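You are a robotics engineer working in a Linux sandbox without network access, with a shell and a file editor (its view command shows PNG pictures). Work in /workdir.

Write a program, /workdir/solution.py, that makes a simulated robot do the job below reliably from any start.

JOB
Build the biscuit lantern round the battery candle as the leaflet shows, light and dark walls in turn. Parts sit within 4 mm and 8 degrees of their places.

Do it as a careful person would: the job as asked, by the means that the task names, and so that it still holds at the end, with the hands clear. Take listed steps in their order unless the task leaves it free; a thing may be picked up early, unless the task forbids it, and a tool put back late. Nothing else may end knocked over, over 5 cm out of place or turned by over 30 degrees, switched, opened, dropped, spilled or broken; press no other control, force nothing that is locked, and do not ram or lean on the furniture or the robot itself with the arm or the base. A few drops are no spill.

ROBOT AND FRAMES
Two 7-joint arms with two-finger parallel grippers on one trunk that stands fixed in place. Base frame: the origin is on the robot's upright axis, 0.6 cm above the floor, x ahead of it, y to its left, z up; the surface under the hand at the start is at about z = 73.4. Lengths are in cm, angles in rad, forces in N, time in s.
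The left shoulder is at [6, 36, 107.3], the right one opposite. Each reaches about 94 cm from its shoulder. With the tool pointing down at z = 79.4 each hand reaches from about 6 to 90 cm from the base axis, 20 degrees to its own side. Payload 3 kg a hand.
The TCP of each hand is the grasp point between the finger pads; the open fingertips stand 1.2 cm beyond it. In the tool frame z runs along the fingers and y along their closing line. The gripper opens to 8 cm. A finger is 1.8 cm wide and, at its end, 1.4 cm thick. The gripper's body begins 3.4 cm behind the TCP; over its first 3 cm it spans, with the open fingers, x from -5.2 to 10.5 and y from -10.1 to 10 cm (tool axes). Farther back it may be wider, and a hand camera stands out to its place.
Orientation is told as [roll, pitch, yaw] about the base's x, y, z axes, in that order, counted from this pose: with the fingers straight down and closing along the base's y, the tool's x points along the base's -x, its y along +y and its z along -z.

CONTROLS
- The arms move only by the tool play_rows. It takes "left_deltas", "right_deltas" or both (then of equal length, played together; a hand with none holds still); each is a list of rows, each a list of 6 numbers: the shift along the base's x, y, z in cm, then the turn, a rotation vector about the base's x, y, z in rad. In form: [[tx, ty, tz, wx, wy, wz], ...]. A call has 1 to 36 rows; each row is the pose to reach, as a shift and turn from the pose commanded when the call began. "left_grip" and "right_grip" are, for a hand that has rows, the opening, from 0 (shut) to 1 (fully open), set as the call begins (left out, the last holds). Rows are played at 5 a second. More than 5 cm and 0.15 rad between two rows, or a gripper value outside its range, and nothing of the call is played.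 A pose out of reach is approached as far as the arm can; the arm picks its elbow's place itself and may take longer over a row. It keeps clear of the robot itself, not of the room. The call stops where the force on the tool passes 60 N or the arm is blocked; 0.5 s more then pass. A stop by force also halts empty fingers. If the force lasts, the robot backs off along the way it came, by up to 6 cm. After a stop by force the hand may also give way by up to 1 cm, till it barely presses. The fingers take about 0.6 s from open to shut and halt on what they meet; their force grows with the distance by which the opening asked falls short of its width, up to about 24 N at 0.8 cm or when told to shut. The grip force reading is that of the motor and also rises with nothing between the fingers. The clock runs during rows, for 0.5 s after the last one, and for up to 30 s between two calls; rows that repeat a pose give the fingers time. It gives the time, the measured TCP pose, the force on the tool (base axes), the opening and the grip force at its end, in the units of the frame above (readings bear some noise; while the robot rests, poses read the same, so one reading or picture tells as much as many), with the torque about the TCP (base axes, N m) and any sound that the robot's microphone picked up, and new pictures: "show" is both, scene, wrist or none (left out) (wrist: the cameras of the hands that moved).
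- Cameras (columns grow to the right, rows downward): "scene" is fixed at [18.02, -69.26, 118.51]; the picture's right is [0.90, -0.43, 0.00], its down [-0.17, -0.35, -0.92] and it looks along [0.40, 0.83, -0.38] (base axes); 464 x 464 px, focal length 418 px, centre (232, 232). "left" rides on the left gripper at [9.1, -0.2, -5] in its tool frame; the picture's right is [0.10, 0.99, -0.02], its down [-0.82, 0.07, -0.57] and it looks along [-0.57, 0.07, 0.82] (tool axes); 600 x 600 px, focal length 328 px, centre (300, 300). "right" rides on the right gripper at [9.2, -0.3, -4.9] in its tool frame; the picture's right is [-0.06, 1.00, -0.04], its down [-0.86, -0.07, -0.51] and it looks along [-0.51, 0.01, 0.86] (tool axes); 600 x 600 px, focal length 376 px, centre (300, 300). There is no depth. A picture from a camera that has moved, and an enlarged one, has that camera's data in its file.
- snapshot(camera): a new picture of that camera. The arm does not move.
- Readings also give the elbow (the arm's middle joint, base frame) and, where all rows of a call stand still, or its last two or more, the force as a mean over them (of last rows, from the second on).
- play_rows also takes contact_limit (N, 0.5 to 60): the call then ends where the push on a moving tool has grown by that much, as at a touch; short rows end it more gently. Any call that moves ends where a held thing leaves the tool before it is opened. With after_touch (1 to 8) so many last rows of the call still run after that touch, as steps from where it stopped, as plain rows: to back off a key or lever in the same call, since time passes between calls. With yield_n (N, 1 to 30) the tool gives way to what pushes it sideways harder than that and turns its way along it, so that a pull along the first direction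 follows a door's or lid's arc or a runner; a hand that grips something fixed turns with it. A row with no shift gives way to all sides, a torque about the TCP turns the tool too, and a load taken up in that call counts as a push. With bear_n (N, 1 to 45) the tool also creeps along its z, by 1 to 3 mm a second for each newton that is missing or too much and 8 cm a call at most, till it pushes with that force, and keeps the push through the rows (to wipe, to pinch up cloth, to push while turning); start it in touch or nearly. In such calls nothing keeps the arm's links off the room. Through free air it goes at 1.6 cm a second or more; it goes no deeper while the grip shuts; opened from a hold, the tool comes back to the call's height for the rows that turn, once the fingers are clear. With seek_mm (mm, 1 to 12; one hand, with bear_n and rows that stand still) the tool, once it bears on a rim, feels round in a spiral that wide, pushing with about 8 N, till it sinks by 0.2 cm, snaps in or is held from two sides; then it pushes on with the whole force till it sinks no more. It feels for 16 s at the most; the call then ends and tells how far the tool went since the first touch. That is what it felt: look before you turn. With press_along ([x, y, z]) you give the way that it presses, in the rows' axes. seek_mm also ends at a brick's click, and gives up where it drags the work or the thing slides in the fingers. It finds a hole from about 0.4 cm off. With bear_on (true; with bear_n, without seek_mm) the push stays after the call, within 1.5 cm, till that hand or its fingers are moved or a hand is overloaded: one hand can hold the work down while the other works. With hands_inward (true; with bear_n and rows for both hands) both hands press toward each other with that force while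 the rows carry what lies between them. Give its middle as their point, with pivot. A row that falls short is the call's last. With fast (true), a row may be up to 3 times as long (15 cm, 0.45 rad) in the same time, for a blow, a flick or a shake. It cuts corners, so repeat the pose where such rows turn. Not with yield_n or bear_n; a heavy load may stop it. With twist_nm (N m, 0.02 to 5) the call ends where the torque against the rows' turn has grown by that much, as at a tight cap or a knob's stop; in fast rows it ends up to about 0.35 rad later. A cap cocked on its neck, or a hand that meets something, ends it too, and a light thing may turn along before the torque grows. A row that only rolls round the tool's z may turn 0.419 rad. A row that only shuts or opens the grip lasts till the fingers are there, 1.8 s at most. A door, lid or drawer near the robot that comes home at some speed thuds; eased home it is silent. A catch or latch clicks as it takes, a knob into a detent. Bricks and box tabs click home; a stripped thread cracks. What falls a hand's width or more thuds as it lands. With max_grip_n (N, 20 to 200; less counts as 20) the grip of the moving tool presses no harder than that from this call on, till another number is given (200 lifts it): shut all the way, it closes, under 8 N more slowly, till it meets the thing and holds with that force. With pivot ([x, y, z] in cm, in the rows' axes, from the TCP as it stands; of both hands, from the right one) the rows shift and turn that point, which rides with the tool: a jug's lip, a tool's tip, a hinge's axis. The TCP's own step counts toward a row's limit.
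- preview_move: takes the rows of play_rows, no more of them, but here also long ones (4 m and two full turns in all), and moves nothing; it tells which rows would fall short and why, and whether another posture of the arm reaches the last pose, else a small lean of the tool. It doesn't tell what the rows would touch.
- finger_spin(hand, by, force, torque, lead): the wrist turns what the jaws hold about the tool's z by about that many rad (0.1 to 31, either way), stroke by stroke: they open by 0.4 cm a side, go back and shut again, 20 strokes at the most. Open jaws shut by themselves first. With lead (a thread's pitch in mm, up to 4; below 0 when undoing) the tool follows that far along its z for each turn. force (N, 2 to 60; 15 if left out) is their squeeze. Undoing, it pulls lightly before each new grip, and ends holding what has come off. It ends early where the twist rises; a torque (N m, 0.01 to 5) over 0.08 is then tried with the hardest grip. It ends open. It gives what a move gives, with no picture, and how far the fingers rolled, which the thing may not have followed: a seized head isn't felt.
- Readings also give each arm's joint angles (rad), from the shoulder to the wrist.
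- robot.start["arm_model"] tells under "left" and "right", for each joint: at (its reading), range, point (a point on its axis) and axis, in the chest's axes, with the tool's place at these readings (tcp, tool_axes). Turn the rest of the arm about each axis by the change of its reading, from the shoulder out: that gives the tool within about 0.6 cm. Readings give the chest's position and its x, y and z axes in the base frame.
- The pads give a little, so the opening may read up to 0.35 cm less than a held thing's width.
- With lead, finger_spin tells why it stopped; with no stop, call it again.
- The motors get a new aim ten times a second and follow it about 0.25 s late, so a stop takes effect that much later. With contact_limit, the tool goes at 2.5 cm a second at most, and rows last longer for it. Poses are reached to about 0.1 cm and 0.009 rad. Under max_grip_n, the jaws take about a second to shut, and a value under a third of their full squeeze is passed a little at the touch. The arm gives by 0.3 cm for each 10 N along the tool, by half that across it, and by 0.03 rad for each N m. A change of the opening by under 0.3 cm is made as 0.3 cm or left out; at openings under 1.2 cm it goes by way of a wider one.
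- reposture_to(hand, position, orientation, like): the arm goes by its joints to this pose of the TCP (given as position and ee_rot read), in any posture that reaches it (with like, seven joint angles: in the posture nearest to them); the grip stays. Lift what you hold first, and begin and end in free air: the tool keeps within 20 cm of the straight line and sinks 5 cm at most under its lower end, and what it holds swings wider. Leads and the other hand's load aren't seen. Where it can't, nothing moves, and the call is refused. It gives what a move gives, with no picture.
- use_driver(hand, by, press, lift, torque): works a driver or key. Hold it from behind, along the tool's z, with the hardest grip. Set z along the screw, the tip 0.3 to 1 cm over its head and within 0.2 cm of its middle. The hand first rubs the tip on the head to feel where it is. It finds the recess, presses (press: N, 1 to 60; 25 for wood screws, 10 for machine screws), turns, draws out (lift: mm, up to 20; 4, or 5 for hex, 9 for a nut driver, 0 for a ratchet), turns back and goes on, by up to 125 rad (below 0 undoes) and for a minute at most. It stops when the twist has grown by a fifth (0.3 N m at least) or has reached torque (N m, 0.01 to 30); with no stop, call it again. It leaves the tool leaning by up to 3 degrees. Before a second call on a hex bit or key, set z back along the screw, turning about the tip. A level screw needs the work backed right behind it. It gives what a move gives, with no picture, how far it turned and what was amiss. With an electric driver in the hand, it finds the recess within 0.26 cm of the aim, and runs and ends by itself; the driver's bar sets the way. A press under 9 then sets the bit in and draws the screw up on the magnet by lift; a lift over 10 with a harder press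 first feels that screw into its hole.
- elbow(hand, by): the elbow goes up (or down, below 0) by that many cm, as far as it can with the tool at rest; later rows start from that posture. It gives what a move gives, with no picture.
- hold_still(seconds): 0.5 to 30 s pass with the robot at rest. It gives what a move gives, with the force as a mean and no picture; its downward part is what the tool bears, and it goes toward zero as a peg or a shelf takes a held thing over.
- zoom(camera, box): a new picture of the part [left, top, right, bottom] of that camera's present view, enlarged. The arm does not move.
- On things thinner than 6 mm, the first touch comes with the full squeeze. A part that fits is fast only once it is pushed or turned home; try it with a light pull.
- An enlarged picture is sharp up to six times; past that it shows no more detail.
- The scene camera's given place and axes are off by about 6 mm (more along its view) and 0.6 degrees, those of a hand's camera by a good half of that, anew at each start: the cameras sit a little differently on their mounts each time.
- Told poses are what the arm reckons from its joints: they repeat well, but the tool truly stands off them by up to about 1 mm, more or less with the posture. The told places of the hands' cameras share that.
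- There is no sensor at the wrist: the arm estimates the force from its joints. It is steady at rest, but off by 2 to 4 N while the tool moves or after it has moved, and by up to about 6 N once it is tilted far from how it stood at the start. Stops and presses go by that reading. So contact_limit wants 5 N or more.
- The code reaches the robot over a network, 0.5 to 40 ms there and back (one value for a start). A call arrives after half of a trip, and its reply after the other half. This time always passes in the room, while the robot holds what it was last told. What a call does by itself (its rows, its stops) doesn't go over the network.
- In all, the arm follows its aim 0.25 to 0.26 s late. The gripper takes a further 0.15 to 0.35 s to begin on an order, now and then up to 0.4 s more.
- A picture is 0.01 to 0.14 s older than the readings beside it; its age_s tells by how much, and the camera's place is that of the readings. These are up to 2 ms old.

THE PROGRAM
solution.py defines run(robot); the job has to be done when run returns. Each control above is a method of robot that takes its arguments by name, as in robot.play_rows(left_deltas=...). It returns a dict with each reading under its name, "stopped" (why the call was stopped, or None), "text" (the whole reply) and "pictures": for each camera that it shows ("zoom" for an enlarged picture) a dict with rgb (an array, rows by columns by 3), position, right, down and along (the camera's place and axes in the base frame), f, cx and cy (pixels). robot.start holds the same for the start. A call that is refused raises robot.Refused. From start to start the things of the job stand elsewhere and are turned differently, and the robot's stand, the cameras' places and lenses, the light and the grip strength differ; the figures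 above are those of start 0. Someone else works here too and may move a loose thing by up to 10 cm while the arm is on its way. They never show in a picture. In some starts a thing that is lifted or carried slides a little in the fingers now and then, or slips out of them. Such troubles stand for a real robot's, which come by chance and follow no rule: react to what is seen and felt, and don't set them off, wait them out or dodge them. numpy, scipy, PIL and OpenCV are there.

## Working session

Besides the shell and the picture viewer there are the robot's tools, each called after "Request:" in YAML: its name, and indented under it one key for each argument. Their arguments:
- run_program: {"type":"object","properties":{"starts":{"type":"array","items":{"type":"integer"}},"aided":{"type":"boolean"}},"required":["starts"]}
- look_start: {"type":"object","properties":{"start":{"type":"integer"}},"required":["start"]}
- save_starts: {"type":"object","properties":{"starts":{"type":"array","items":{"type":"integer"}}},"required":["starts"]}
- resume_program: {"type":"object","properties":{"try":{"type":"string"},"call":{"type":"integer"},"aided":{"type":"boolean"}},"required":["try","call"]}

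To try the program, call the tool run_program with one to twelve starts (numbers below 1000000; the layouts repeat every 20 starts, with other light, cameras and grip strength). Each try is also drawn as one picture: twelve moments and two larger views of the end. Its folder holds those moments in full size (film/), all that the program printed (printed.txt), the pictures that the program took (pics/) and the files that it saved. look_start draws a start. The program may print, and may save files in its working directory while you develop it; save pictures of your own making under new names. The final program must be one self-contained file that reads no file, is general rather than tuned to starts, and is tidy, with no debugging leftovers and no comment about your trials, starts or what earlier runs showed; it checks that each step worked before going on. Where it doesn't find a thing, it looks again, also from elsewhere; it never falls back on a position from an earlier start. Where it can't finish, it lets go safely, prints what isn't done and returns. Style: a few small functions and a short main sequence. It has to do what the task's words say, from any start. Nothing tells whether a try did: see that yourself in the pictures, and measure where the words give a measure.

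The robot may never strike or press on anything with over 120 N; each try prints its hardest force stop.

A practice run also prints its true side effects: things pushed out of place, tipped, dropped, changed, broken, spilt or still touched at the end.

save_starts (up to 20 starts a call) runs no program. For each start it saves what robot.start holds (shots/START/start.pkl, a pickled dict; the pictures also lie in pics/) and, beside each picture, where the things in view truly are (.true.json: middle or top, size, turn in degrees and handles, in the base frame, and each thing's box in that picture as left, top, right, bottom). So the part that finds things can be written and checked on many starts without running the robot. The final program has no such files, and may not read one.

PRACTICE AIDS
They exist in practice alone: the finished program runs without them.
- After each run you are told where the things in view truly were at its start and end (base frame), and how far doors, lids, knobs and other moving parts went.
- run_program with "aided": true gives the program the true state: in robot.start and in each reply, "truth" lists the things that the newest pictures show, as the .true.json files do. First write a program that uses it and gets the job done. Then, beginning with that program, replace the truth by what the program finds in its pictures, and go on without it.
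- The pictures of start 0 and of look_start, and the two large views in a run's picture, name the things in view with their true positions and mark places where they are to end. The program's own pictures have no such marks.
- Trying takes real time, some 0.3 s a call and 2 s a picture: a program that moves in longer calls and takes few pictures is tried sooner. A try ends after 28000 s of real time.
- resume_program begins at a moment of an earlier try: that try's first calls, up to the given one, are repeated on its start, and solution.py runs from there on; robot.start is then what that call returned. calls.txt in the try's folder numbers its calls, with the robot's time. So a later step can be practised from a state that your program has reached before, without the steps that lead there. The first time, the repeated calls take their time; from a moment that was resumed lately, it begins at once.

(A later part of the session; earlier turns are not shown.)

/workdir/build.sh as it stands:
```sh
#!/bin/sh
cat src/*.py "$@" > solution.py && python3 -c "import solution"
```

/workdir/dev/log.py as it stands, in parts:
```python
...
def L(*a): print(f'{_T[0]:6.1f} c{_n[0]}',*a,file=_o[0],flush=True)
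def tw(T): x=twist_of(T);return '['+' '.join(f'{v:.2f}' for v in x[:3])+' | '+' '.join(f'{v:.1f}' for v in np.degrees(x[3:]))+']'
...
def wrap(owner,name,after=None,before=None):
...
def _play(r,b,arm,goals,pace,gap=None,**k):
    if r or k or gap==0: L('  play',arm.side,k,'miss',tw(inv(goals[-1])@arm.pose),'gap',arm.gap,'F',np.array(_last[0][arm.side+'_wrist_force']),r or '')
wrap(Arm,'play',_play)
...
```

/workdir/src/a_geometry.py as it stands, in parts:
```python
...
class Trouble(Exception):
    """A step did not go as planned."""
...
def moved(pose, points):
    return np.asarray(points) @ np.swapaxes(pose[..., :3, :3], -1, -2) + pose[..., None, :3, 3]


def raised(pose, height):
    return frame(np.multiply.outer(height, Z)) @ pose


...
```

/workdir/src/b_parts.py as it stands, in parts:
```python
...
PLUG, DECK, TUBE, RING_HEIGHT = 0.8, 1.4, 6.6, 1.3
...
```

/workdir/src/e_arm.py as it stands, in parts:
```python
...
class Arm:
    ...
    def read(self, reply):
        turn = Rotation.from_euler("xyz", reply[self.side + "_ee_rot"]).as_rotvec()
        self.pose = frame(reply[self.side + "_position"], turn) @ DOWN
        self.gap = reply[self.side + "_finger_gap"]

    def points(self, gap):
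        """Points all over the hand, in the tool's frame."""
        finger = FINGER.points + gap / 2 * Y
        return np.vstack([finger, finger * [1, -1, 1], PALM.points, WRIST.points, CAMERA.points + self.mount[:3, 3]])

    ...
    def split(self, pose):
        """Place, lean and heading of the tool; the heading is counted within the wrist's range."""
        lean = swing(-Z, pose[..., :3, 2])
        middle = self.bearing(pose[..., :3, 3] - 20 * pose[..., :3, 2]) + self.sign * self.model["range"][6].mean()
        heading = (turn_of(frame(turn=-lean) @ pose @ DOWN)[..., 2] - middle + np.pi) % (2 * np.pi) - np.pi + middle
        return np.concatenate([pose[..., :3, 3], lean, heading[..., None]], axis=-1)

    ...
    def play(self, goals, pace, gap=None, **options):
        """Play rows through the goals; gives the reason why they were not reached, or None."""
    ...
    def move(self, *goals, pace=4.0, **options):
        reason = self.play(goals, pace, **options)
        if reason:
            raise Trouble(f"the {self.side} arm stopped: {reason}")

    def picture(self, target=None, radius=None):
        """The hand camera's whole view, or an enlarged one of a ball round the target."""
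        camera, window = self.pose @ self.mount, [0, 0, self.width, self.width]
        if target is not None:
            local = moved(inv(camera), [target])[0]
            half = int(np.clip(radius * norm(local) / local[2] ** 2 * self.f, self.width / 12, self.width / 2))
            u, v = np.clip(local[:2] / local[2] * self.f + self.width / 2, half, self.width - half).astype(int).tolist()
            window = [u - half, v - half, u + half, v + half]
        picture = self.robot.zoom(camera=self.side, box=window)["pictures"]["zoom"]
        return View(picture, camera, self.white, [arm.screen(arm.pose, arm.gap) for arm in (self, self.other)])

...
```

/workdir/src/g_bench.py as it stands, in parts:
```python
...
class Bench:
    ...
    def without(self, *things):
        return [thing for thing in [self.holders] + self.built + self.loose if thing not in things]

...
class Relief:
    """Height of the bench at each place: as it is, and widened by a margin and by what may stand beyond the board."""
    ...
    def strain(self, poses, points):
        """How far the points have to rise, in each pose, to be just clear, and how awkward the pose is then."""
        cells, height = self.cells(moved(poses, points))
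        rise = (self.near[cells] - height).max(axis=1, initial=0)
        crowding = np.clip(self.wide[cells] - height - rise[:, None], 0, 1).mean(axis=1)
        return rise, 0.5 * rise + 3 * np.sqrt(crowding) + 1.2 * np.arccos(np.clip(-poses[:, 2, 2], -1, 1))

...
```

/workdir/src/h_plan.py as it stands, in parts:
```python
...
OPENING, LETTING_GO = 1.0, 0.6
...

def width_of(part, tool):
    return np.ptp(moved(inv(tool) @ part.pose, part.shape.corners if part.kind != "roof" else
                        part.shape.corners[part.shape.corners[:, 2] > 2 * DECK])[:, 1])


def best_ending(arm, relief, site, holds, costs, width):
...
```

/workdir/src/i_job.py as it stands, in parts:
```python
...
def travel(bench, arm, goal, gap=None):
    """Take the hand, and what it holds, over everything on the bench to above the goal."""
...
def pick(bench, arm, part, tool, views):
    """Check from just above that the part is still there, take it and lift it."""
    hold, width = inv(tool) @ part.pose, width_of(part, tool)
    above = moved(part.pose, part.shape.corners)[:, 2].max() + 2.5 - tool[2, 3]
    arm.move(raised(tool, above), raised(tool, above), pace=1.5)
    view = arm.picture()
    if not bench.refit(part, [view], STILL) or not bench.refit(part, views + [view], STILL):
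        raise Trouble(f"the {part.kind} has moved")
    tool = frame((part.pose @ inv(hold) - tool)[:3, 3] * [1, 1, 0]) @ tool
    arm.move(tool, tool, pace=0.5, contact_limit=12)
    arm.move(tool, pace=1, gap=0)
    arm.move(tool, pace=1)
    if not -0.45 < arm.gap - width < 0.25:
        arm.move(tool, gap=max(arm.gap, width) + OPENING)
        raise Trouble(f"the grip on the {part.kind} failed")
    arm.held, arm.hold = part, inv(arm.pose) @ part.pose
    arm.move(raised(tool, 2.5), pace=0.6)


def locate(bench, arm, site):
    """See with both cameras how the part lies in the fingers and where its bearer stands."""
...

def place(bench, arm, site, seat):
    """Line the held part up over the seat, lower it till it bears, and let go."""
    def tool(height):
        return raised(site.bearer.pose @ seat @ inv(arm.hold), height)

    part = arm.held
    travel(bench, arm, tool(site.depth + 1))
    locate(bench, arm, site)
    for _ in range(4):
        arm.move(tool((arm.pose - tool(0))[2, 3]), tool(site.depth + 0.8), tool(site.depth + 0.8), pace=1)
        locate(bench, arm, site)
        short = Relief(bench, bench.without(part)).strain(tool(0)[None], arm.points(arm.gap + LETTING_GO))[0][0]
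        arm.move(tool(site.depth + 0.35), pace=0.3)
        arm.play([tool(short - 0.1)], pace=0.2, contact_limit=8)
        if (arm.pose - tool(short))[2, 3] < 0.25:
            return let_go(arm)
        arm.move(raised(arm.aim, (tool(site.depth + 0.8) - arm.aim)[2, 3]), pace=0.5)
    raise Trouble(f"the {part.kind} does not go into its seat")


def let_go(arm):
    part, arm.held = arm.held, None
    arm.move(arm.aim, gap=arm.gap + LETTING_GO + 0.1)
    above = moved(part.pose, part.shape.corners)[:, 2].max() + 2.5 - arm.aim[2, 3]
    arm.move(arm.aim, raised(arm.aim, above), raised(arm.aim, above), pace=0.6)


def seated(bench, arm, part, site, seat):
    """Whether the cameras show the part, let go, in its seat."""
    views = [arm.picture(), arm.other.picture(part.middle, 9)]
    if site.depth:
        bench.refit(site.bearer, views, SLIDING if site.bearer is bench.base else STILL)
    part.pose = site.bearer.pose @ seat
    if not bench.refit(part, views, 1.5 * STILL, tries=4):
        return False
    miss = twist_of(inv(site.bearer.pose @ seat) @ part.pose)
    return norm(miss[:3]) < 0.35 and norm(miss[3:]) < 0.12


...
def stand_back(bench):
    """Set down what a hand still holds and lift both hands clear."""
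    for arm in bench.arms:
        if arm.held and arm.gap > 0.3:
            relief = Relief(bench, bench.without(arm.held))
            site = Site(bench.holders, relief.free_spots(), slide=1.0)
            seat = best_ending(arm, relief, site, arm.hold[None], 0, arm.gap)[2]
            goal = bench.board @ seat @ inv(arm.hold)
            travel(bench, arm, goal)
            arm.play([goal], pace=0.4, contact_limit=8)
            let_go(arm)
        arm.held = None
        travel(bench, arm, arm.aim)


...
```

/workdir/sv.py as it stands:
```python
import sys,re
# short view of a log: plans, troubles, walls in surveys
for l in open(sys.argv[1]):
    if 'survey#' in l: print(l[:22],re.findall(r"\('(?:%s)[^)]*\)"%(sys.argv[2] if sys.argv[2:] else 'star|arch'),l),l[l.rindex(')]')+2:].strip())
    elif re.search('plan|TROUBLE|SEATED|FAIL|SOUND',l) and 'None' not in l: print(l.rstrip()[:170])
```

View /workdir/runs/011_start203/film.png

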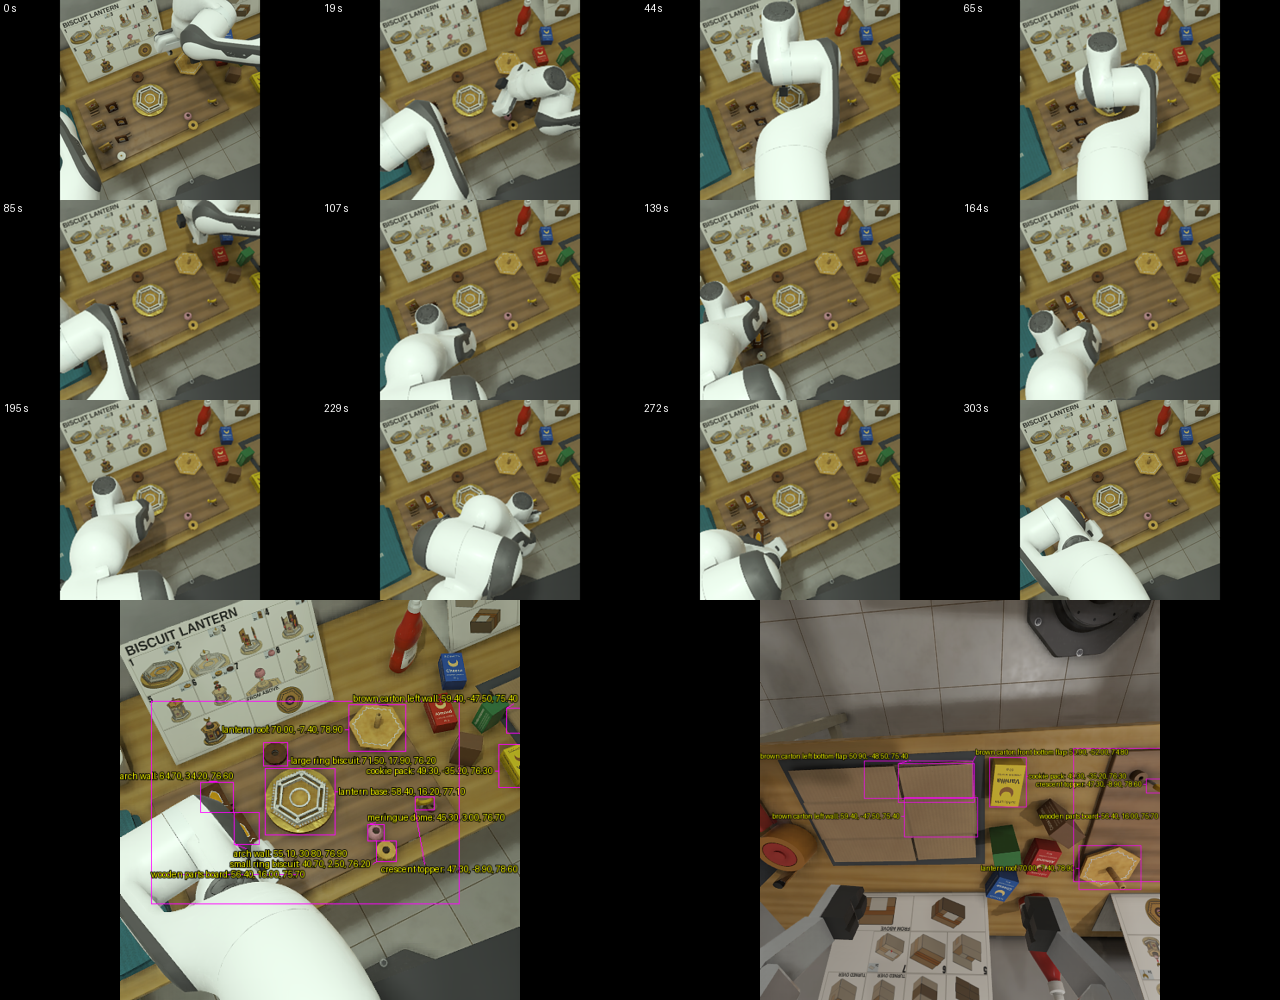

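```bash
cd /workdir && python3 - <<'EOF'
import re
def sub(f,a,b,n=1):
    s=open(f).read(); assert a in s,(f,a); open(f,'w').write(s.replace(a,b) if n==0 else s.replace(a,b,n))
open('ed.py','w').write('''def sub(f,a,b):
    s=open(f).read(); assert s.count(a)==1,(f,s.count(a),a); open(f,'w').write(s.replace(a,b))
def between(f,a,b,new):
    s=open(f).read(); i=s.index(a); j=s.index(b,i+1) if b else len(s); open(f,'w').write(s[:i]+new+s[j:])
''')
from ed import *
sub('src/e_arm.py','''        self.gap = reply[self.side + "_finger_gap"]
''','''        self.gap, self.squeeze = reply[self.side + "_finger_gap"], reply[self.side + "_finger_force"]
''')
sub('src/e_arm.py','''    def picture(self, target''','''    def jaws(self, gap):
        self.read(self.robot.play_rows(**{self.side + "_deltas": [[0] * 6], self.side + "_grip": float(min(gap / 8, 1))}))

    def feel(self):
        """Mean squeeze of the jaws once they have come to rest."""
        forces = []
        for _ in range(3):
            self.read(self.robot.hold_still(seconds=0.5))
            forces.append(self.squeeze)
        return np.mean(forces[1:])

    def pinch(self, width):
        """Grip with a few newtons; gives whether the jaws bear on something of about this width.

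        Jaws that stall more than half a millimetre from the opening asked squeeze hard, which crushes biscuit.
        A change of 0.22 cm is made as 0.3 cm, so they bear on the part without being asked to pass its width."""
        if width < 1:
            return self.pinch_thin(width)
        self.jaws(width + 0.55)
        firm = 0
        while firm < 2 and self.gap > 0.94 * width + 0.3:
            self.jaws(self.gap - 0.3)
            self.jaws(self.gap - 0.22)
            firm += self.feel() > 0.9
            if firm == 2:
                return True
            self.jaws(self.gap + 0.5)
        return False

    def pinch_thin(self, width):
        """The jaws move by whole millimetres: stir them till they stand where that takes them just past the width."""
        rng, asked = np.random.default_rng(0), width - 0.025
        for attempt in range(40):
            self.jaws(1.15)
            self.jaws(rng.uniform(0.87, 1.0))
            self.jaws(1.45)
            if abs((self.gap - max(asked, 0.58)) % 0.1 - 0.07) < 0.017 + 0.002 * attempt:
                self.jaws(asked)
                if self.feel() > max(0.6, 1.1 - 0.03 * attempt):
                    return True
        return False

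    def picture(self, target''')
between('src/i_job.py','''    arm.move(tool, pace=1, gap=0)''','''    arm.held, arm.hold = part''','''    if not arm.pinch(width):
        arm.jaws(width + OPENING)
        raise Trouble(f"the grip on the {part.kind} failed")
''')
between('src/i_job.py','''def place(''','''def seated(''','''def place(bench, arm, site, seat):
    """Line the held part up over the seat, lower it, and let go once the cameras show that it has gone in."""
    def tool(height):
        return raised(site.bearer.pose @ seat @ inv(arm.hold), height)

    part = arm.held
    travel(bench, arm, tool(site.depth + 1))
    locate(bench, arm, site)
    for _ in range(4):
        arm.move(tool((arm.pose - tool(0))[2, 3]), tool(site.depth + 0.8), tool(site.depth + 0.8), pace=1)
        locate(bench, arm, site)
        short = Relief(bench, bench.without(part)).strain(tool(0)[None], arm.points(arm.gap + LETTING_GO))[0][0]
        arm.move(tool(site.depth + 0.35), pace=0.3)
        arm.play([tool(short - 0.05)] * 2, pace=0.2, contact_limit=8)
        locate(bench, arm, site)
        if (arm.pose - tool(short))[2, 3] < 0.25:
            return let_go(arm)
        arm.move(raised(arm.aim, (tool(site.depth + 0.8) - arm.aim)[2, 3]), pace=0.5)
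    raise Trouble(f"the {part.kind} does not go into its seat")


def let_go(arm):
    part, arm.held = arm.held, None
    arm.jaws(width_of(part, arm.pose) + LETTING_GO)
    above = moved(part.pose, part.shape.corners)[:, 2].max() + 2.5 - arm.aim[2, 3]
    arm.move(arm.aim, raised(arm.aim, above), raised(arm.aim, above), pace=0.6)


''')
sub('src/i_job.py','''        if arm.held and arm.gap > 0.3:''','''        if arm.held and arm.feel() > 0.35:''')
sub('dev/log.py','''    if r or k or gap==0: L('  play',arm.side,k,'miss',tw(inv(goals[-1])@arm.pose),'gap',arm.gap,'F',np.array(_last[0][arm.side+'_wrist_force']),r or '')''',
'''    if r or k: L('  play',arm.side,k,'miss',tw(inv(goals[-1])@arm.pose),'gap',arm.gap,arm.squeeze,'F',np.array(_last[0][arm.side+'_wrist_force']),r or '')
    if r: L('  TEXT',_last[0]['text'][:_last[0]['text'].find('time_s')].replace('\\n',' '),arm.split(arm.pose),_last[0][arm.side+'_joint angles'])''')
sub('dev/log.py','''_B=[]''','''wrap(Arm,'feel',lambda r,b,arm:L('  feel',arm.gap,round(r,1)))
wrap(Arm,'pinch',lambda r,b,arm,w:L('PINCH',f'{w:.2f}',arm.gap,arm.squeeze,r,f'{_T[0]-b:.0f}s'),lambda *a:_T[0])
_B=[]''')
sub('dev/log.py','''            if snd:''','''            if max(d.get('left_finger_force',0),d.get('right_finger_force',0))>6.5: L('SQUEEZE',[d[a+b] for a in('left','right') for b in('_finger_gap','_finger_force')])
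            if snd:''')
sub('src/h_plan.py','''def width_of(part, tool):
    return np.ptp(moved(inv(tool) @ part.pose, part.shape.corners if part.kind != "roof" else
                        part.shape.corners[part.shape.corners[:, 2] > 2 * DECK])[:, 1])
''','''def width_of(part, tool):
    """Width of the part where it is gripped, along that axis of its own on which the jaws close."""
    corners = part.shape.corners[part.shape.corners[:, 2] > (2 * DECK if part.kind == "roof" else -1)]
    return np.ptp(corners[:, np.argmax(abs(tool[:3, 1] @ part.pose[:3, :3]))])
''')
sub('sv.py',"plan|TROUBLE|SEATED|FAIL|SOUND","TROUBLE|SEATED|FAIL|SOUND|TEXT|SQUEEZE")
EOF
./build.sh dev/log.py
```

```text
(no output)
```

Request:
run_program:
  starts: [200,201,203,207]

```text
start 200: the program ran to its end; ended at 1036 s after 696 calls; force stops 0; side effects: none; picture: runs/015_start200/film.png
truly, at the start (base frame, cm): battery candle middle [51.1, -8.3, 76.4], turned 148.0 degrees; star wall middle [61.9, 33.8, 79.0], turned -96.0 degrees; arch wall middle [55.2, 32.8, 79.0], turned -93.0 degrees; star wall middle [70.6, 23.1, 79.0], turned -93.0 degrees; arch wall middle [52.6, 22.8, 79.0], turned 103.0 degrees; star wall middle [69.7, 34.0, 79.0], turned 82.0 degrees; arch wall middle [60.7, 21.3, 79.0], turned -75.0 degrees; lantern roof middle [69.7, -15.9, 77.9], turned -80.0 degrees; large ring biscuit middle [47.8, 8.9, 75.3], turned 8.0 degrees; small ring biscuit middle [42.5, -19.7, 74.9], turned -103.0 degrees; meringue dome middle [77.4, 0.8, 75.7], turned 79.0 degrees; cookie pack middle [52.2, -31.3, 75.2], turned -82.0 degrees; cookie pack middle [68.5, -31.1, 75.2], turned -93.0 degrees; cookie pack middle [57.6, -41.8, 75.2], turned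 -87.0 degrees; lantern base middle [64.3, 7.3, 76.1], turned -93.0 degrees; wooden parts board middle [62.3, 7.4, 74.7], turned -93.0 degrees
truly, at the end (base frame, cm): star wall middle [66.5, 3.0, 80.9], turned -153.0 degrees; arch wall middle [69.1, 7.1, 80.9], turned -92.0 degrees; star wall middle [67.0, 11.3, 80.9], turned -32.0 degrees; arch wall middle [62.2, 11.6, 80.9], turned -153.0 degrees; star wall middle [59.5, 7.4, 80.9], turned -92.0 degrees; arch wall middle [61.7, 3.3, 80.9], turned -33.0 degrees; lantern roof middle [64.3, 7.4, 87.9], turned -33.0 degrees; large ring biscuit middle [64.3, 7.4, 86.7], turned 37.0 degrees; small ring biscuit middle [64.3, 7.4, 88.0], turned 119.0 degrees; meringue dome middle [64.3, 7.3, 89.7], turned -85.0 degrees; crescent topper middle [64.3, 7.3, 91.9], turned -33.0 degrees; cookie pack middle [45.9, -40.9, 75.2], turned -89.0 degrees; brown carton left bottom flap middle [43.7, -56.2, 74.5], turned to 0.0 degrees (shut 90.0, open 0.0); cookie pack middle [57.6, -41.8, 75.2], turned -87.0 degrees; cookie pack middle [52.2, -31.3, 75.2], turned -82.0 degrees; brown carton front bottom flap middle [42.2, -59.4, 73.8], turned to 0.0 degrees (shut 90.0, open 0.0)
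truly, parts that move: brown carton left bottom flap turns from 90 (shut) to 0 (open) degrees: 0 at the start, 0 to 0 on the way, 0 at the end; brown carton front bottom flap turns from 90 (shut) to 0 (open) degrees: 0 at the start, 0 to 0 on the way, 0 at the end
Trouble: the large ring does not show in the fingers
Trouble: the large ring has moved
Trouble: the left arm stopped: it fell short
The lantern is built.

start 201: the program ran to its end; ended at 1652 s after 1066 calls; force stops 0; side effects: none; picture: runs/015_start201/film.png
truly, at the start (base frame, cm): battery candle middle [79.8, 9.3, 77.7], turned -36.0 degrees; star wall middle [59.9, 33.1, 80.3], turned 85.0 degrees; arch wall middle [66.7, 43.7, 80.3], turned 85.0 degrees; star wall middle [63.7, 37.2, 80.3], turned 80.0 degrees; arch wall middle [55.3, 41.1, 80.3], turned 107.0 degrees; star wall middle [70.2, 44.2, 80.3], turned 81.0 degrees; arch wall middle [73.5, 35.8, 80.3], turned 94.0 degrees; lantern roof middle [79.9, -3.2, 79.2], turned -10.0 degrees; large ring biscuit middle [64.8, 1.9, 76.6], turned 51.0 degrees; small ring biscuit middle [52.5, 9.4, 76.6], turned 43.0 degrees; meringue dome middle [51.4, 15.8, 77.1], turned -40.0 degrees; crescent topper middle [54.9, -9.5, 79.0], turned -3.0 degrees; cookie pack middle [62.3, -18.0, 76.7], turned -96.0 degrees; lantern base middle [69.0, 19.4, 77.4], turned -86.0 degrees; cookie pack middle [55.3, -28.8, 77.3], turned -10.0 degrees; wooden parts board middle [67.0, 19.3, 76.1], turned -86.0 degrees
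truly, at the end (base frame, cm): star wall middle [71.2, 22.9, 82.2], turned -28.0 degrees; arch wall middle [66.4, 22.7, 82.2], turned 32.0 degrees; star wall middle [71.5, 14.6, 82.2], turned 32.0 degrees; arch wall middle [73.7, 18.9, 82.2], turned 92.0 degrees; star wall middle [64.2, 18.4, 82.2], turned 93.0 degrees; arch wall middle [66.7, 14.5, 82.2], turned 153.0 degrees; lantern roof middle [68.8, 18.7, 89.2], turned 33.0 degrees; large ring biscuit middle [68.8, 18.7, 87.9], turned 92.0 degrees; small ring biscuit middle [68.7, 18.7, 89.2], turned 69.0 degrees; meringue dome middle [68.7, 18.7, 90.9], turned -12.0 degrees; crescent topper middle [68.8, 18.6, 93.1], turned -27.0 degrees; brown carton back bottom flap middle [51.2, -56.8, 76.1], turned to 0.0 degrees (shut 90.0, open 0.0); brown carton front bottom flap middle [57.6, -43.3, 75.2], turned to 0.0 degrees (shut 90.0, open 0.0); cookie pack middle [55.3, -28.8, 77.3], turned -10.0 degrees; brown carton left bottom flap middle [59.4, -40.3, 75.8], turned to 0.0 degrees (shut 90.0, open 0.0); brown carton right bottom flap middle [50.1, -60.2, 75.4], turned to -0.0 degrees (shut 90.0, open 0.0)
truly, parts that move: brown carton back bottom flap turns from 90 (shut) to 0 (open) degrees: 0 at the start, 0 to 0 on the way, 0 at the end; brown carton front bottom flap turns from 90 (shut) to 0 (open) degrees: 0 at the start, 0 to 0 on the way, 0 at the end; brown carton left bottom flap turns from 90 (shut) to 0 (open) degrees: 0 at the start, 0 to 0 on the way, 0 at the end; brown carton right bottom flap turns from 90 (shut) to 0 (open) degrees: -0 at the start, -0 to -0 on the way, -0 at the end
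Trouble: the arch wall does not show in the fingers
Trouble: the arch wall does not show in the fingers
Trouble: the arch wall does not show in the fingers
Trouble: the arch wall does not show in the fingers
Trouble: the arch wall does not show in the fingers
Trouble: the arch wall does not show in the fingers
Trouble: the arch wall does not show in the fingers
Trouble: the arch wall does not show in the fingers
The lantern is built.

start 203: the program ran to its end; ended at 1178 s after 761 calls; force stops 0; side effects: none; picture: runs/015_start203/film.png
truly, at the start (base frame, cm): battery candle middle [38.3, 35.5, 77.3], turned -114.0 degrees; star wall middle [43.0, 40.4, 79.9], turned 101.0 degrees; arch wall middle [44.3, 33.2, 79.9], turned -96.0 degrees; star wall middle [53.2, 40.7, 79.9], turned 96.0 degrees; arch wall middle [51.6, 31.4, 79.9], turned -100.0 degrees; star wall middle [63.0, 41.1, 79.9], turned 102.0 degrees; arch wall middle [59.2, 33.3, 79.9], turned 95.0 degrees; lantern roof middle [70.0, -7.4, 78.9], turned 63.0 degrees; large ring biscuit middle [71.5, 17.9, 76.2], turned 153.0 degrees; small ring biscuit middle [40.6, 2.4, 76.2], turned 42.0 degrees; meringue dome middle [45.2, 2.9, 76.7], turned 99.0 degrees; crescent topper middle [47.3, -8.9, 78.6], turned -103.0 degrees; folded teal t-shirt middle [52.5, 65.0, 77.3], turned -82.0 degrees; lantern base middle [58.4, 16.2, 77.1], turned -84.0 degrees; folded teal t-shirt middle [53.2, 64.3, 75.3], turned -85.0 degrees; wooden parts board middle [56.4, 16.0, 75.7], turned -84.0 degrees
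truly, at the end (base frame, cm): battery candle middle [58.5, 16.2, 79.2], turned 22.0 degrees; star wall middle [53.6, 15.6, 81.8], turned 97.0 degrees; arch wall middle [63.1, 16.7, 81.8], turned 97.0 degrees; star wall middle [60.2, 20.5, 81.8], turned 157.0 degrees; arch wall middle [56.5, 11.7, 81.8], turned 157.0 degrees; star wall middle [61.3, 12.3, 81.8], turned -144.0 degrees; arch wall middle [55.6, 19.9, 81.8], turned -144.0 degrees; lantern roof middle [58.3, 16.0, 88.8], turned 37.0 degrees; large ring biscuit middle [58.3, 15.9, 87.5], turned -99.0 degrees; small ring biscuit middle [58.4, 16.0, 88.8], turned 31.0 degrees; meringue dome middle [58.4, 16.0, 90.6], turned 145.0 degrees; crescent topper middle [61.4, -1.7, 75.9], turned 144.0 degrees; cookie pack middle [49.3, -35.2, 76.3], turned -88.0 degrees; brown carton left bottom flap middle [50.9, -48.5, 75.4], turned to 0.0 degrees (shut 90.0, open 0.0); brown carton front bottom flap middle [50.9, -52.0, 74.8], turned to 0.0 degrees (shut 90.0, open 0.0); brown carton left wall middle [59.4, -47.5, 75.4], turned to 2.0 degrees (shut 90.0, open 0.0)
truly, parts that move: brown carton left bottom flap turns from 90 (shut) to 0 (open) degrees: 0 at the start, 0 to 0 on the way, 0 at the end; brown carton left wall turns from 90 (shut) to 0 (open) degrees: 2 at the start, 2 to 2 on the way, 2 at the end; brown carton left top flap turns from 90 (shut) to 0 (open) degrees: 0 at the start, 0 to 0 on the way, 0 at the end; brown carton front bottom flap turns from 90 (shut) to 0 (open) degrees: 0 at the start, 0 to 0 on the way, 0 at the end
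Trouble: the crescent does not show in the fingers
Trouble: the crescent cannot be gripped where it is
Trouble: the crescent cannot be gripped where it is
Trouble: the crescent cannot be gripped where it is
Trouble: the crescent cannot be gripped where it is
Trouble: the crescent cannot be gripped where it is
Trouble: the crescent cannot be gripped where it is
Trouble: the crescent cannot be gripped where it is
Not done: crescent (the crescent cannot be gripped where it is)

start 207: the program ran to its end; ended at 902 s after 620 calls; force stops 0; side effects: none; picture: runs/015_start207/film.png
truly, at the start (base frame, cm): battery candle middle [55.1, -11.1, 76.0], turned -64.0 degrees; star wall middle [56.0, 36.5, 78.5], turned 98.0 degrees; arch wall middle [45.4, 29.6, 78.5], turned -81.0 degrees; star wall middle [59.7, 28.8, 78.5], turned -96.0 degrees; arch wall middle [46.8, 36.6, 78.5], turned -84.0 degrees; star wall middle [59.4, 36.8, 78.5], turned 93.0 degrees; arch wall middle [54.8, 30.9, 78.5], turned -82.0 degrees; lantern roof middle [69.3, -10.5, 77.4], turned 49.0 degrees; large ring biscuit middle [41.2, -0.2, 74.7], turned -79.0 degrees; small ring biscuit middle [71.9, 6.7, 75.0], turned -11.0 degrees; meringue dome middle [47.4, 22.3, 75.4], turned 103.0 degrees; crescent topper middle [45.1, -12.9, 77.2], turned -38.0 degrees; folded teal t-shirt middle [53.5, 63.2, 76.2], turned -83.0 degrees; folded teal t-shirt middle [54.2, 62.5, 74.2], turned -86.0 degrees; cookie pack middle [48.2, -25.9, 75.0], turned -91.0 degrees; lantern base middle [58.8, 14.4, 75.8], turned -84.0 degrees
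truly, at the end (base frame, cm): battery candle middle [58.8, 14.4, 77.8], turned -35.0 degrees; star wall middle [61.4, 10.8, 80.2], turned 35.0 degrees; arch wall middle [56.3, 18.0, 80.2], turned 35.0 degrees; star wall middle [60.7, 18.5, 80.2], turned -24.0 degrees; arch wall middle [63.3, 14.8, 80.2], turned -84.0 degrees; star wall middle [54.4, 14.0, 80.2], turned 96.0 degrees; arch wall middle [57.0, 10.3, 80.2], turned -25.0 degrees; lantern roof middle [58.8, 14.4, 86.7], turned 156.0 degrees; large ring biscuit middle [58.8, 14.4, 85.6], turned -142.0 degrees; small ring biscuit middle [58.7, 14.4, 86.8], turned -42.0 degrees; meringue dome middle [58.8, 14.4, 88.4], turned 148.0 degrees; crescent topper middle [58.7, 14.4, 90.4], turned 35.0 degrees; cookie pack middle [50.5, -34.8, 76.0], turned 90.0 degrees; brown carton left bottom flap middle [54.2, -47.6, 74.3], turned to 0.0 degrees (shut 90.0, open 0.0); brown carton front bottom flap middle [53.7, -51.1, 73.6], turned to 0.0 degrees (shut 90.0, open 0.0); cookie pack middle [48.2, -25.9, 75.0], turned -91.0 degrees
truly, parts that move: brown carton left bottom flap turns from 90 (shut) to 0 (open) degrees: 0 at the start, 0 to 0 on the way, 0 at the end; brown carton front bottom flap turns from 90 (shut) to 0 (open) degrees: 0 at the start, 0 to 0 on the way, 0 at the end
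Trouble: the large ring has moved
The lantern is built.
```

```bash
cd /workdir; for s in 200 201 203 207; do echo == $s; python3 sv.py runs/015_start$s/log.txt xx | grep -v "^ *[0-9.]* c[0-9]* survey" | cut -c1-150; grep PINCH runs/015_start$s/log.txt | awk '{printf "%s/%s/%s/%s ",$4,$5,$6,$8}'; echo; done
```

```text
== 200
 148.3 c90 SEATED candle [0.04 0.01 0.13 | 0.2 -0.1 -0.1]
 193.7 c123 SEATED star wall [-0.04 -0.02 0.04 | 0.1 -0.0 -0.5]
 266.6 c176 SQUEEZE [0.55, 18.7, 8.0, 0.1]
 267.6 c177 SQUEEZE [0.55, 18.7, 8.0, 0.0]
 268.6 c178 SQUEEZE [0.55, 18.4, 8.0, 0.1]
 269.6 c179 SQUEEZE [0.55, 19.2, 8.0, 0.1]
 271.1 c180 SQUEEZE [0.55, 19.3, 8.0, 0.1]
 275.3 c181 SQUEEZE [0.55, 19.1, 8.0, 0.2]
 278.5 c184 SQUEEZE [0.55, 19.0, 8.0, 0.0]
 279.9 c187 SQUEEZE [0.55, 19.1, 8.0, 0.0]
 282.2 c188 SQUEEZE [0.55, 18.6, 8.0, 0.0]
 286.4 c194 SEATED star wall [-0.01 0.00 0.07 | -0.2 -0.0 0.4]
 342.8 c230 SEATED star wall [-0.11 0.01 -0.02 | -0.2 -0.4 0.0]
 407.2 c278 SEATED arch wall [0.06 0.09 0.03 | 0.8 0.1 0.3]
 456.0 c311 SEATED arch wall [-0.01 -0.02 0.06 | -0.4 -0.1 -0.2]
 506.3 c344 SEATED arch wall [0.01 0.01 0.05 | 0.4 -0.1 0.2]
 557.5 c382 SEATED roof [0.04 0.00 0.14 | 0.1 0.1 -0.3]
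 606.2 c413 SOUND ['heard: thud']
 606.2 c415    fit#93 large ring q0.42 col0.02 n12 [0.23 -0.20 0.97 | -1.4 -3.1 0.4] FAIL
 606.2 c415 TROUBLE the large ring does not show in the fingers
 663.8 c447    fit#96 large ring q0.04 col0.21 n1 [-0.04 -0.01 -0.00 | 0.0 -0.0 0.0] FAIL
 663.8 c447 TROUBLE the large ring has moved
 763.5 c516 SEATED large ring [0.01 -0.03 0.05 | -0.0 0.3 -0.4]
 836.8 c566 SEATED small ring [0.03 -0.03 0.05 | 0.0 -0.2 -0.3]
 846.8 c569   TEXT  [75.33  3.49 95.75 -0.05 -0.09  0.   -1.95] [2.857, -1.395, -1.6, 1.194, -1.433, 1.513, -1.042]
 846.8 c569 TROUBLE the left arm stopped: it fell short
 944.1 c631 SEATED dome [-0.02 0.04 0.07 | 0.3 -0.1 -0.4]
1026.3 c693 SEATED crescent [0.03 -0.05 -0.10 | -0.1 -0.2 -0.4]
3.59/3.51/2.1/20s 0.60/0.59/2.1/8s 0.60/0.55/19.2/51s 0.60/0.59/1.2/11s 0.60/0.59/1.7/25s 0.60/0.59/1.4/8s 0.60/0.59/2.3/8s 1.40/1.37/1.6/13s 5.58/5.45/1.4/20s 5.58/5.47/2.3/26s 4.19/4.07/2.1/26s 3.53/3.44/2.4/20s 0.68/0.68/1.6/41s 
== 201
 155.5 c91 SEATED candle [0.06 -0.09 0.13 | 0.2 -0.1 0.1]
 207.0 c127 SEATED star wall [-0.00 0.03 0.01 | 0.0 0.0 -0.4]
 265.3 c169 SEATED star wall [0.03 0.02 0.04 | -0.1 0.2 0.2]
 336.8 c231 SEATED star wall [-0.03 -0.05 0.04 | 0.1 0.1 -0.1]
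 395.1 c270    fit#65 arch wall q0.74 col0.09 n2 [-0.26 0.16 0.36 | 0.3 -0.1 0.1] FAIL
 395.1 c270 TROUBLE the arch wall does not show in the fingers
 497.8 c328    fit#75 arch wall q0.74 col0.08 n1 [-0.02 0.00 -0.07 | -0.4 0.0 0.1] FAIL
 497.8 c328 TROUBLE the arch wall does not show in the fingers
 596.2 c383    fit#85 arch wall q0.76 col0.08 n1 [-0.06 0.03 -0.11 | 0.2 0.4 0.1] FAIL
 596.2 c383 TROUBLE the arch wall does not show in the fingers
 694.9 c441    fit#95 arch wall q0.75 col0.06 n1 [-0.01 -0.01 -0.03 | 0.0 0.4 -0.1] FAIL
 694.9 c441 TROUBLE the arch wall does not show in the fingers
 795.0 c500 SEATED arch wall [0.00 0.02 0.04 | -0.1 -0.1 0.5]
 837.3 c525    fit#114 arch wall q0.87 col0.09 n1 [-0.04 -0.03 -0.08 | -0.2 0.5 -0.1] FAIL
 837.3 c525 TROUBLE the arch wall does not show in the fingers
 936.6 c579    fit#122 arch wall q0.79 col0.10 n1 [-0.07 -0.11 -0.41 | -1.0 1.0 -0.4] FAIL
 936.6 c579 TROUBLE the arch wall does not show in the fingers
1051.7 c654    fit#132 arch wall q0.85 col0.07 n1 [-0.06 -0.03 0.04 | 0.0 0.5 -0.6] FAIL
1051.7 c654 TROUBLE the arch wall does not show in the fingers
1153.1 c715 SEATED arch wall [0.14 0.03 0.04 | 0.0 -0.0 -0.1]
1211.5 c751   TEXT  [73.62 19.48 86.23 -0.06 -0.02  0.   -1.5 ] [2.532, -1.148, -1.993, 1.557, -1.072, 1.141, -0.75]
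1230.8 c777    fit#165 arch wall q0.87 col0.08 n1 [-0.01 0.15 0.03 | -1.0 -0.1 -0.2] FAIL
1230.8 c777 TROUBLE the arch wall does not show in the fingers
1336.0 c841 SEATED arch wall [-0.02 -0.05 0.08 | 0.1 0.1 -0.1]
1393.1 c885 SEATED roof [0.14 0.06 0.18 | 0.1 0.2 0.8]
1463.1 c935 SEATED large ring [0.05 -0.04 0.04 | -0.9 -0.2 0.2]
1521.6 c979 SEATED small ring [-0.01 -0.01 0.04 | -0.1 -0.0 -0.1]
1587.8 c1029 SEATED dome [0.05 0.00 -0.01 | 0.2 0.4 0.1]
1642.3 c1063 SEATED crescent [-0.02 0.04 -0.13 | 0.2 -0.4 0.2]
3.57/3.48/4.7/19s 0.60/0.58/3.0/11s 0.60/0.58/4.4/18s 4.54/4.46/2.2/13s 0.60/0.58/3.2/19s 0.60/0.58/3.7/11s 0.60/0.58/3.2/7s 0.60/0.6/1.9/11s 0.60/0.6/1.7/8s 0.60/0.58/2.6/8s 0.60/0.6/1.5/11s 0.60/0.58/3.8/33s 0.60/0.6/1.4/11s 0.60/0.58/4.3/19s 0.60/0.58/2.1/15s 1.39/1.34/4.2/19s 5.56/5.3/3.0/26s 4.17/4.06/3.8/19s 3.51/3.31/3.9/26s 0.67/0.7/2.6/7s 
== 203
 155.0 c85 SEATED candle [-0.07 -0.17 -0.04 | 1.0 1.5 -0.1]
 224.1 c136 SEATED star wall [0.01 0.01 0.03 | 0.0 -0.1 -0.2]
 303.6 c195 SEATED star wall [-0.05 0.00 0.04 | -0.5 0.2 -0.6]
 360.6 c234 SEATED star wall [0.03 -0.00 -0.00 | -0.8 -0.0 -0.4]
 410.8 c267 SEATED arch wall [0.00 0.04 -0.04 | 0.6 -0.1 -0.8]
 483.5 c319 SEATED arch wall [0.07 0.05 0.07 | -0.1 -0.2 -0.8]
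 536.1 c352 SEATED arch wall [0.01 -0.05 0.03 | 0.1 0.1 0.1]
 593.4 c390 SEATED roof [-0.03 -0.06 0.16 | -0.3 0.2 1.0]
 665.5 c440 SEATED large ring [-0.07 0.05 0.06 | 0.8 -0.2 0.4]
 719.2 c478 SEATED small ring [-0.00 -0.03 0.06 | -0.2 0.2 0.2]
 784.7 c528 SEATED dome [0.00 -0.06 0.13 | -0.1 0.0 0.2]
 822.7 c553    fit#128 crescent q0.87 col0.06 n1 [-0.01 -0.03 0.03 | 0.5 0.5 0.1] FAIL
 822.7 c553 TROUBLE the crescent does not show in the fingers
 894.2 c590 TROUBLE the crescent cannot be gripped where it is
 899.2 c593   TEXT  [ 53.63   8.34 102.98   0.    -0.     0.     0.38] [2.857, -1.084, -1.597, 1.635, -1.089, 1.515, 0.951]
 941.6 c618 TROUBLE the crescent cannot be gripped where it is
 946.5 c621   TEXT  [ 53.88   8.3  102.47   0.    -0.     0.     0.24] [2.861, -1.115, -1.587, 1.628, -1.117, 1.532, 1.1]
 988.1 c646 TROUBLE the crescent cannot be gripped where it is
 993.0 c649   TEXT  [ 55.3    7.75 101.23   0.    -0.01   0.    -0.07] [2.855, -1.194, -1.559, 1.614, -1.197, 1.56, 1.403]
1033.8 c674 TROUBLE the crescent cannot be gripped where it is
1038.5 c677   TEXT  [ 53.8    8.29 102.78   0.     0.    -0.     0.31] [2.859, -1.079, -1.607, 1.63, -1.079, 1.511, 1.012]
1080.1 c702 TROUBLE the crescent cannot be gripped where it is
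1084.8 c705   TEXT  [ 53.41   8.41 103.08   0.01  -0.     0.     0.3 ] [2.854, -1.157, -1.538, 1.637, -1.159, 1.566, 1.058]
1126.5 c730 TROUBLE the crescent cannot be gripped where it is
1131.4 c733   TEXT  [ 55.37   7.69 101.23   0.    -0.     0.    -0.08] [2.857, -1.21, -1.546, 1.609, -1.211, 1.578, 1.408]
1171.5 c758 TROUBLE the crescent cannot be gripped where it is
3.56/3.54/3.1/13s 0.59/0.59/1.5/29s 0.59/0.57/2.4/37s 0.59/0.59/1.3/15s 0.59/0.57/2.0/7s 0.59/0.57/3.1/30s 0.59/0.59/2.3/8s 1.39/1.34/3.0/13s 5.54/5.37/3.3/26s 4.16/4.14/2.7/13s 3.50/3.37/2.4/26s 0.67/0.68/2.3/7s 
== 207
 153.4 c91 SEATED candle [-0.05 0.06 0.10 | 0.3 -0.0 -0.0]
 224.3 c145 SEATED star wall [-0.01 -0.01 0.05 | -0.2 -0.0 0.5]
 277.1 c183 SEATED star wall [-0.04 -0.05 0.07 | -0.3 -0.0 0.2]
 328.2 c219 SEATED star wall [-0.02 0.01 0.03 | 0.1 0.1 -0.1]
 398.0 c273 SEATED arch wall [0.06 -0.08 0.01 | -0.4 -0.2 0.2]
 481.0 c335 SEATED arch wall [-0.07 -0.14 0.02 | -0.8 -0.0 -0.5]
 535.4 c371 SEATED arch wall [-0.03 0.01 0.02 | -0.3 -0.0 -0.2]
 588.5 c409 SEATED roof [0.05 0.01 0.14 | 0.2 0.1 0.3]
 616.6 c420    fit#94 large ring q0.18 col0.24 n1 [-0.13 0.03 -0.02 | -0.0 -0.0 -0.1] FAIL
 616.6 c420 TROUBLE the large ring has moved
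 709.5 c483 SEATED large ring [0.01 0.06 0.01 | -0.6 0.2 -0.3]
 776.6 c533 SEATED small ring [-0.01 0.01 0.07 | -0.2 0.6 0.6]
 835.3 c577 SEATED dome [-0.03 0.00 0.09 | 0.2 0.2 0.3]
 891.3 c617 SEATED crescent [0.01 -0.04 -0.04 | 0.7 -0.0 0.2]
3.34/3.27/1.4/20s 0.56/0.56/2.6/33s 4.25/4.26/1.8/13s 0.56/0.56/1.6/12s 0.56/0.56/2.0/23s 0.56/0.56/2.5/42s 0.56/0.56/1.3/12s 1.30/1.29/2.2/13s 5.20/5.18/1.8/20s 3.90/3.8/2.6/26s 3.29/3.17/2.1/20s 0.63/0.66/1.3/15s 
```

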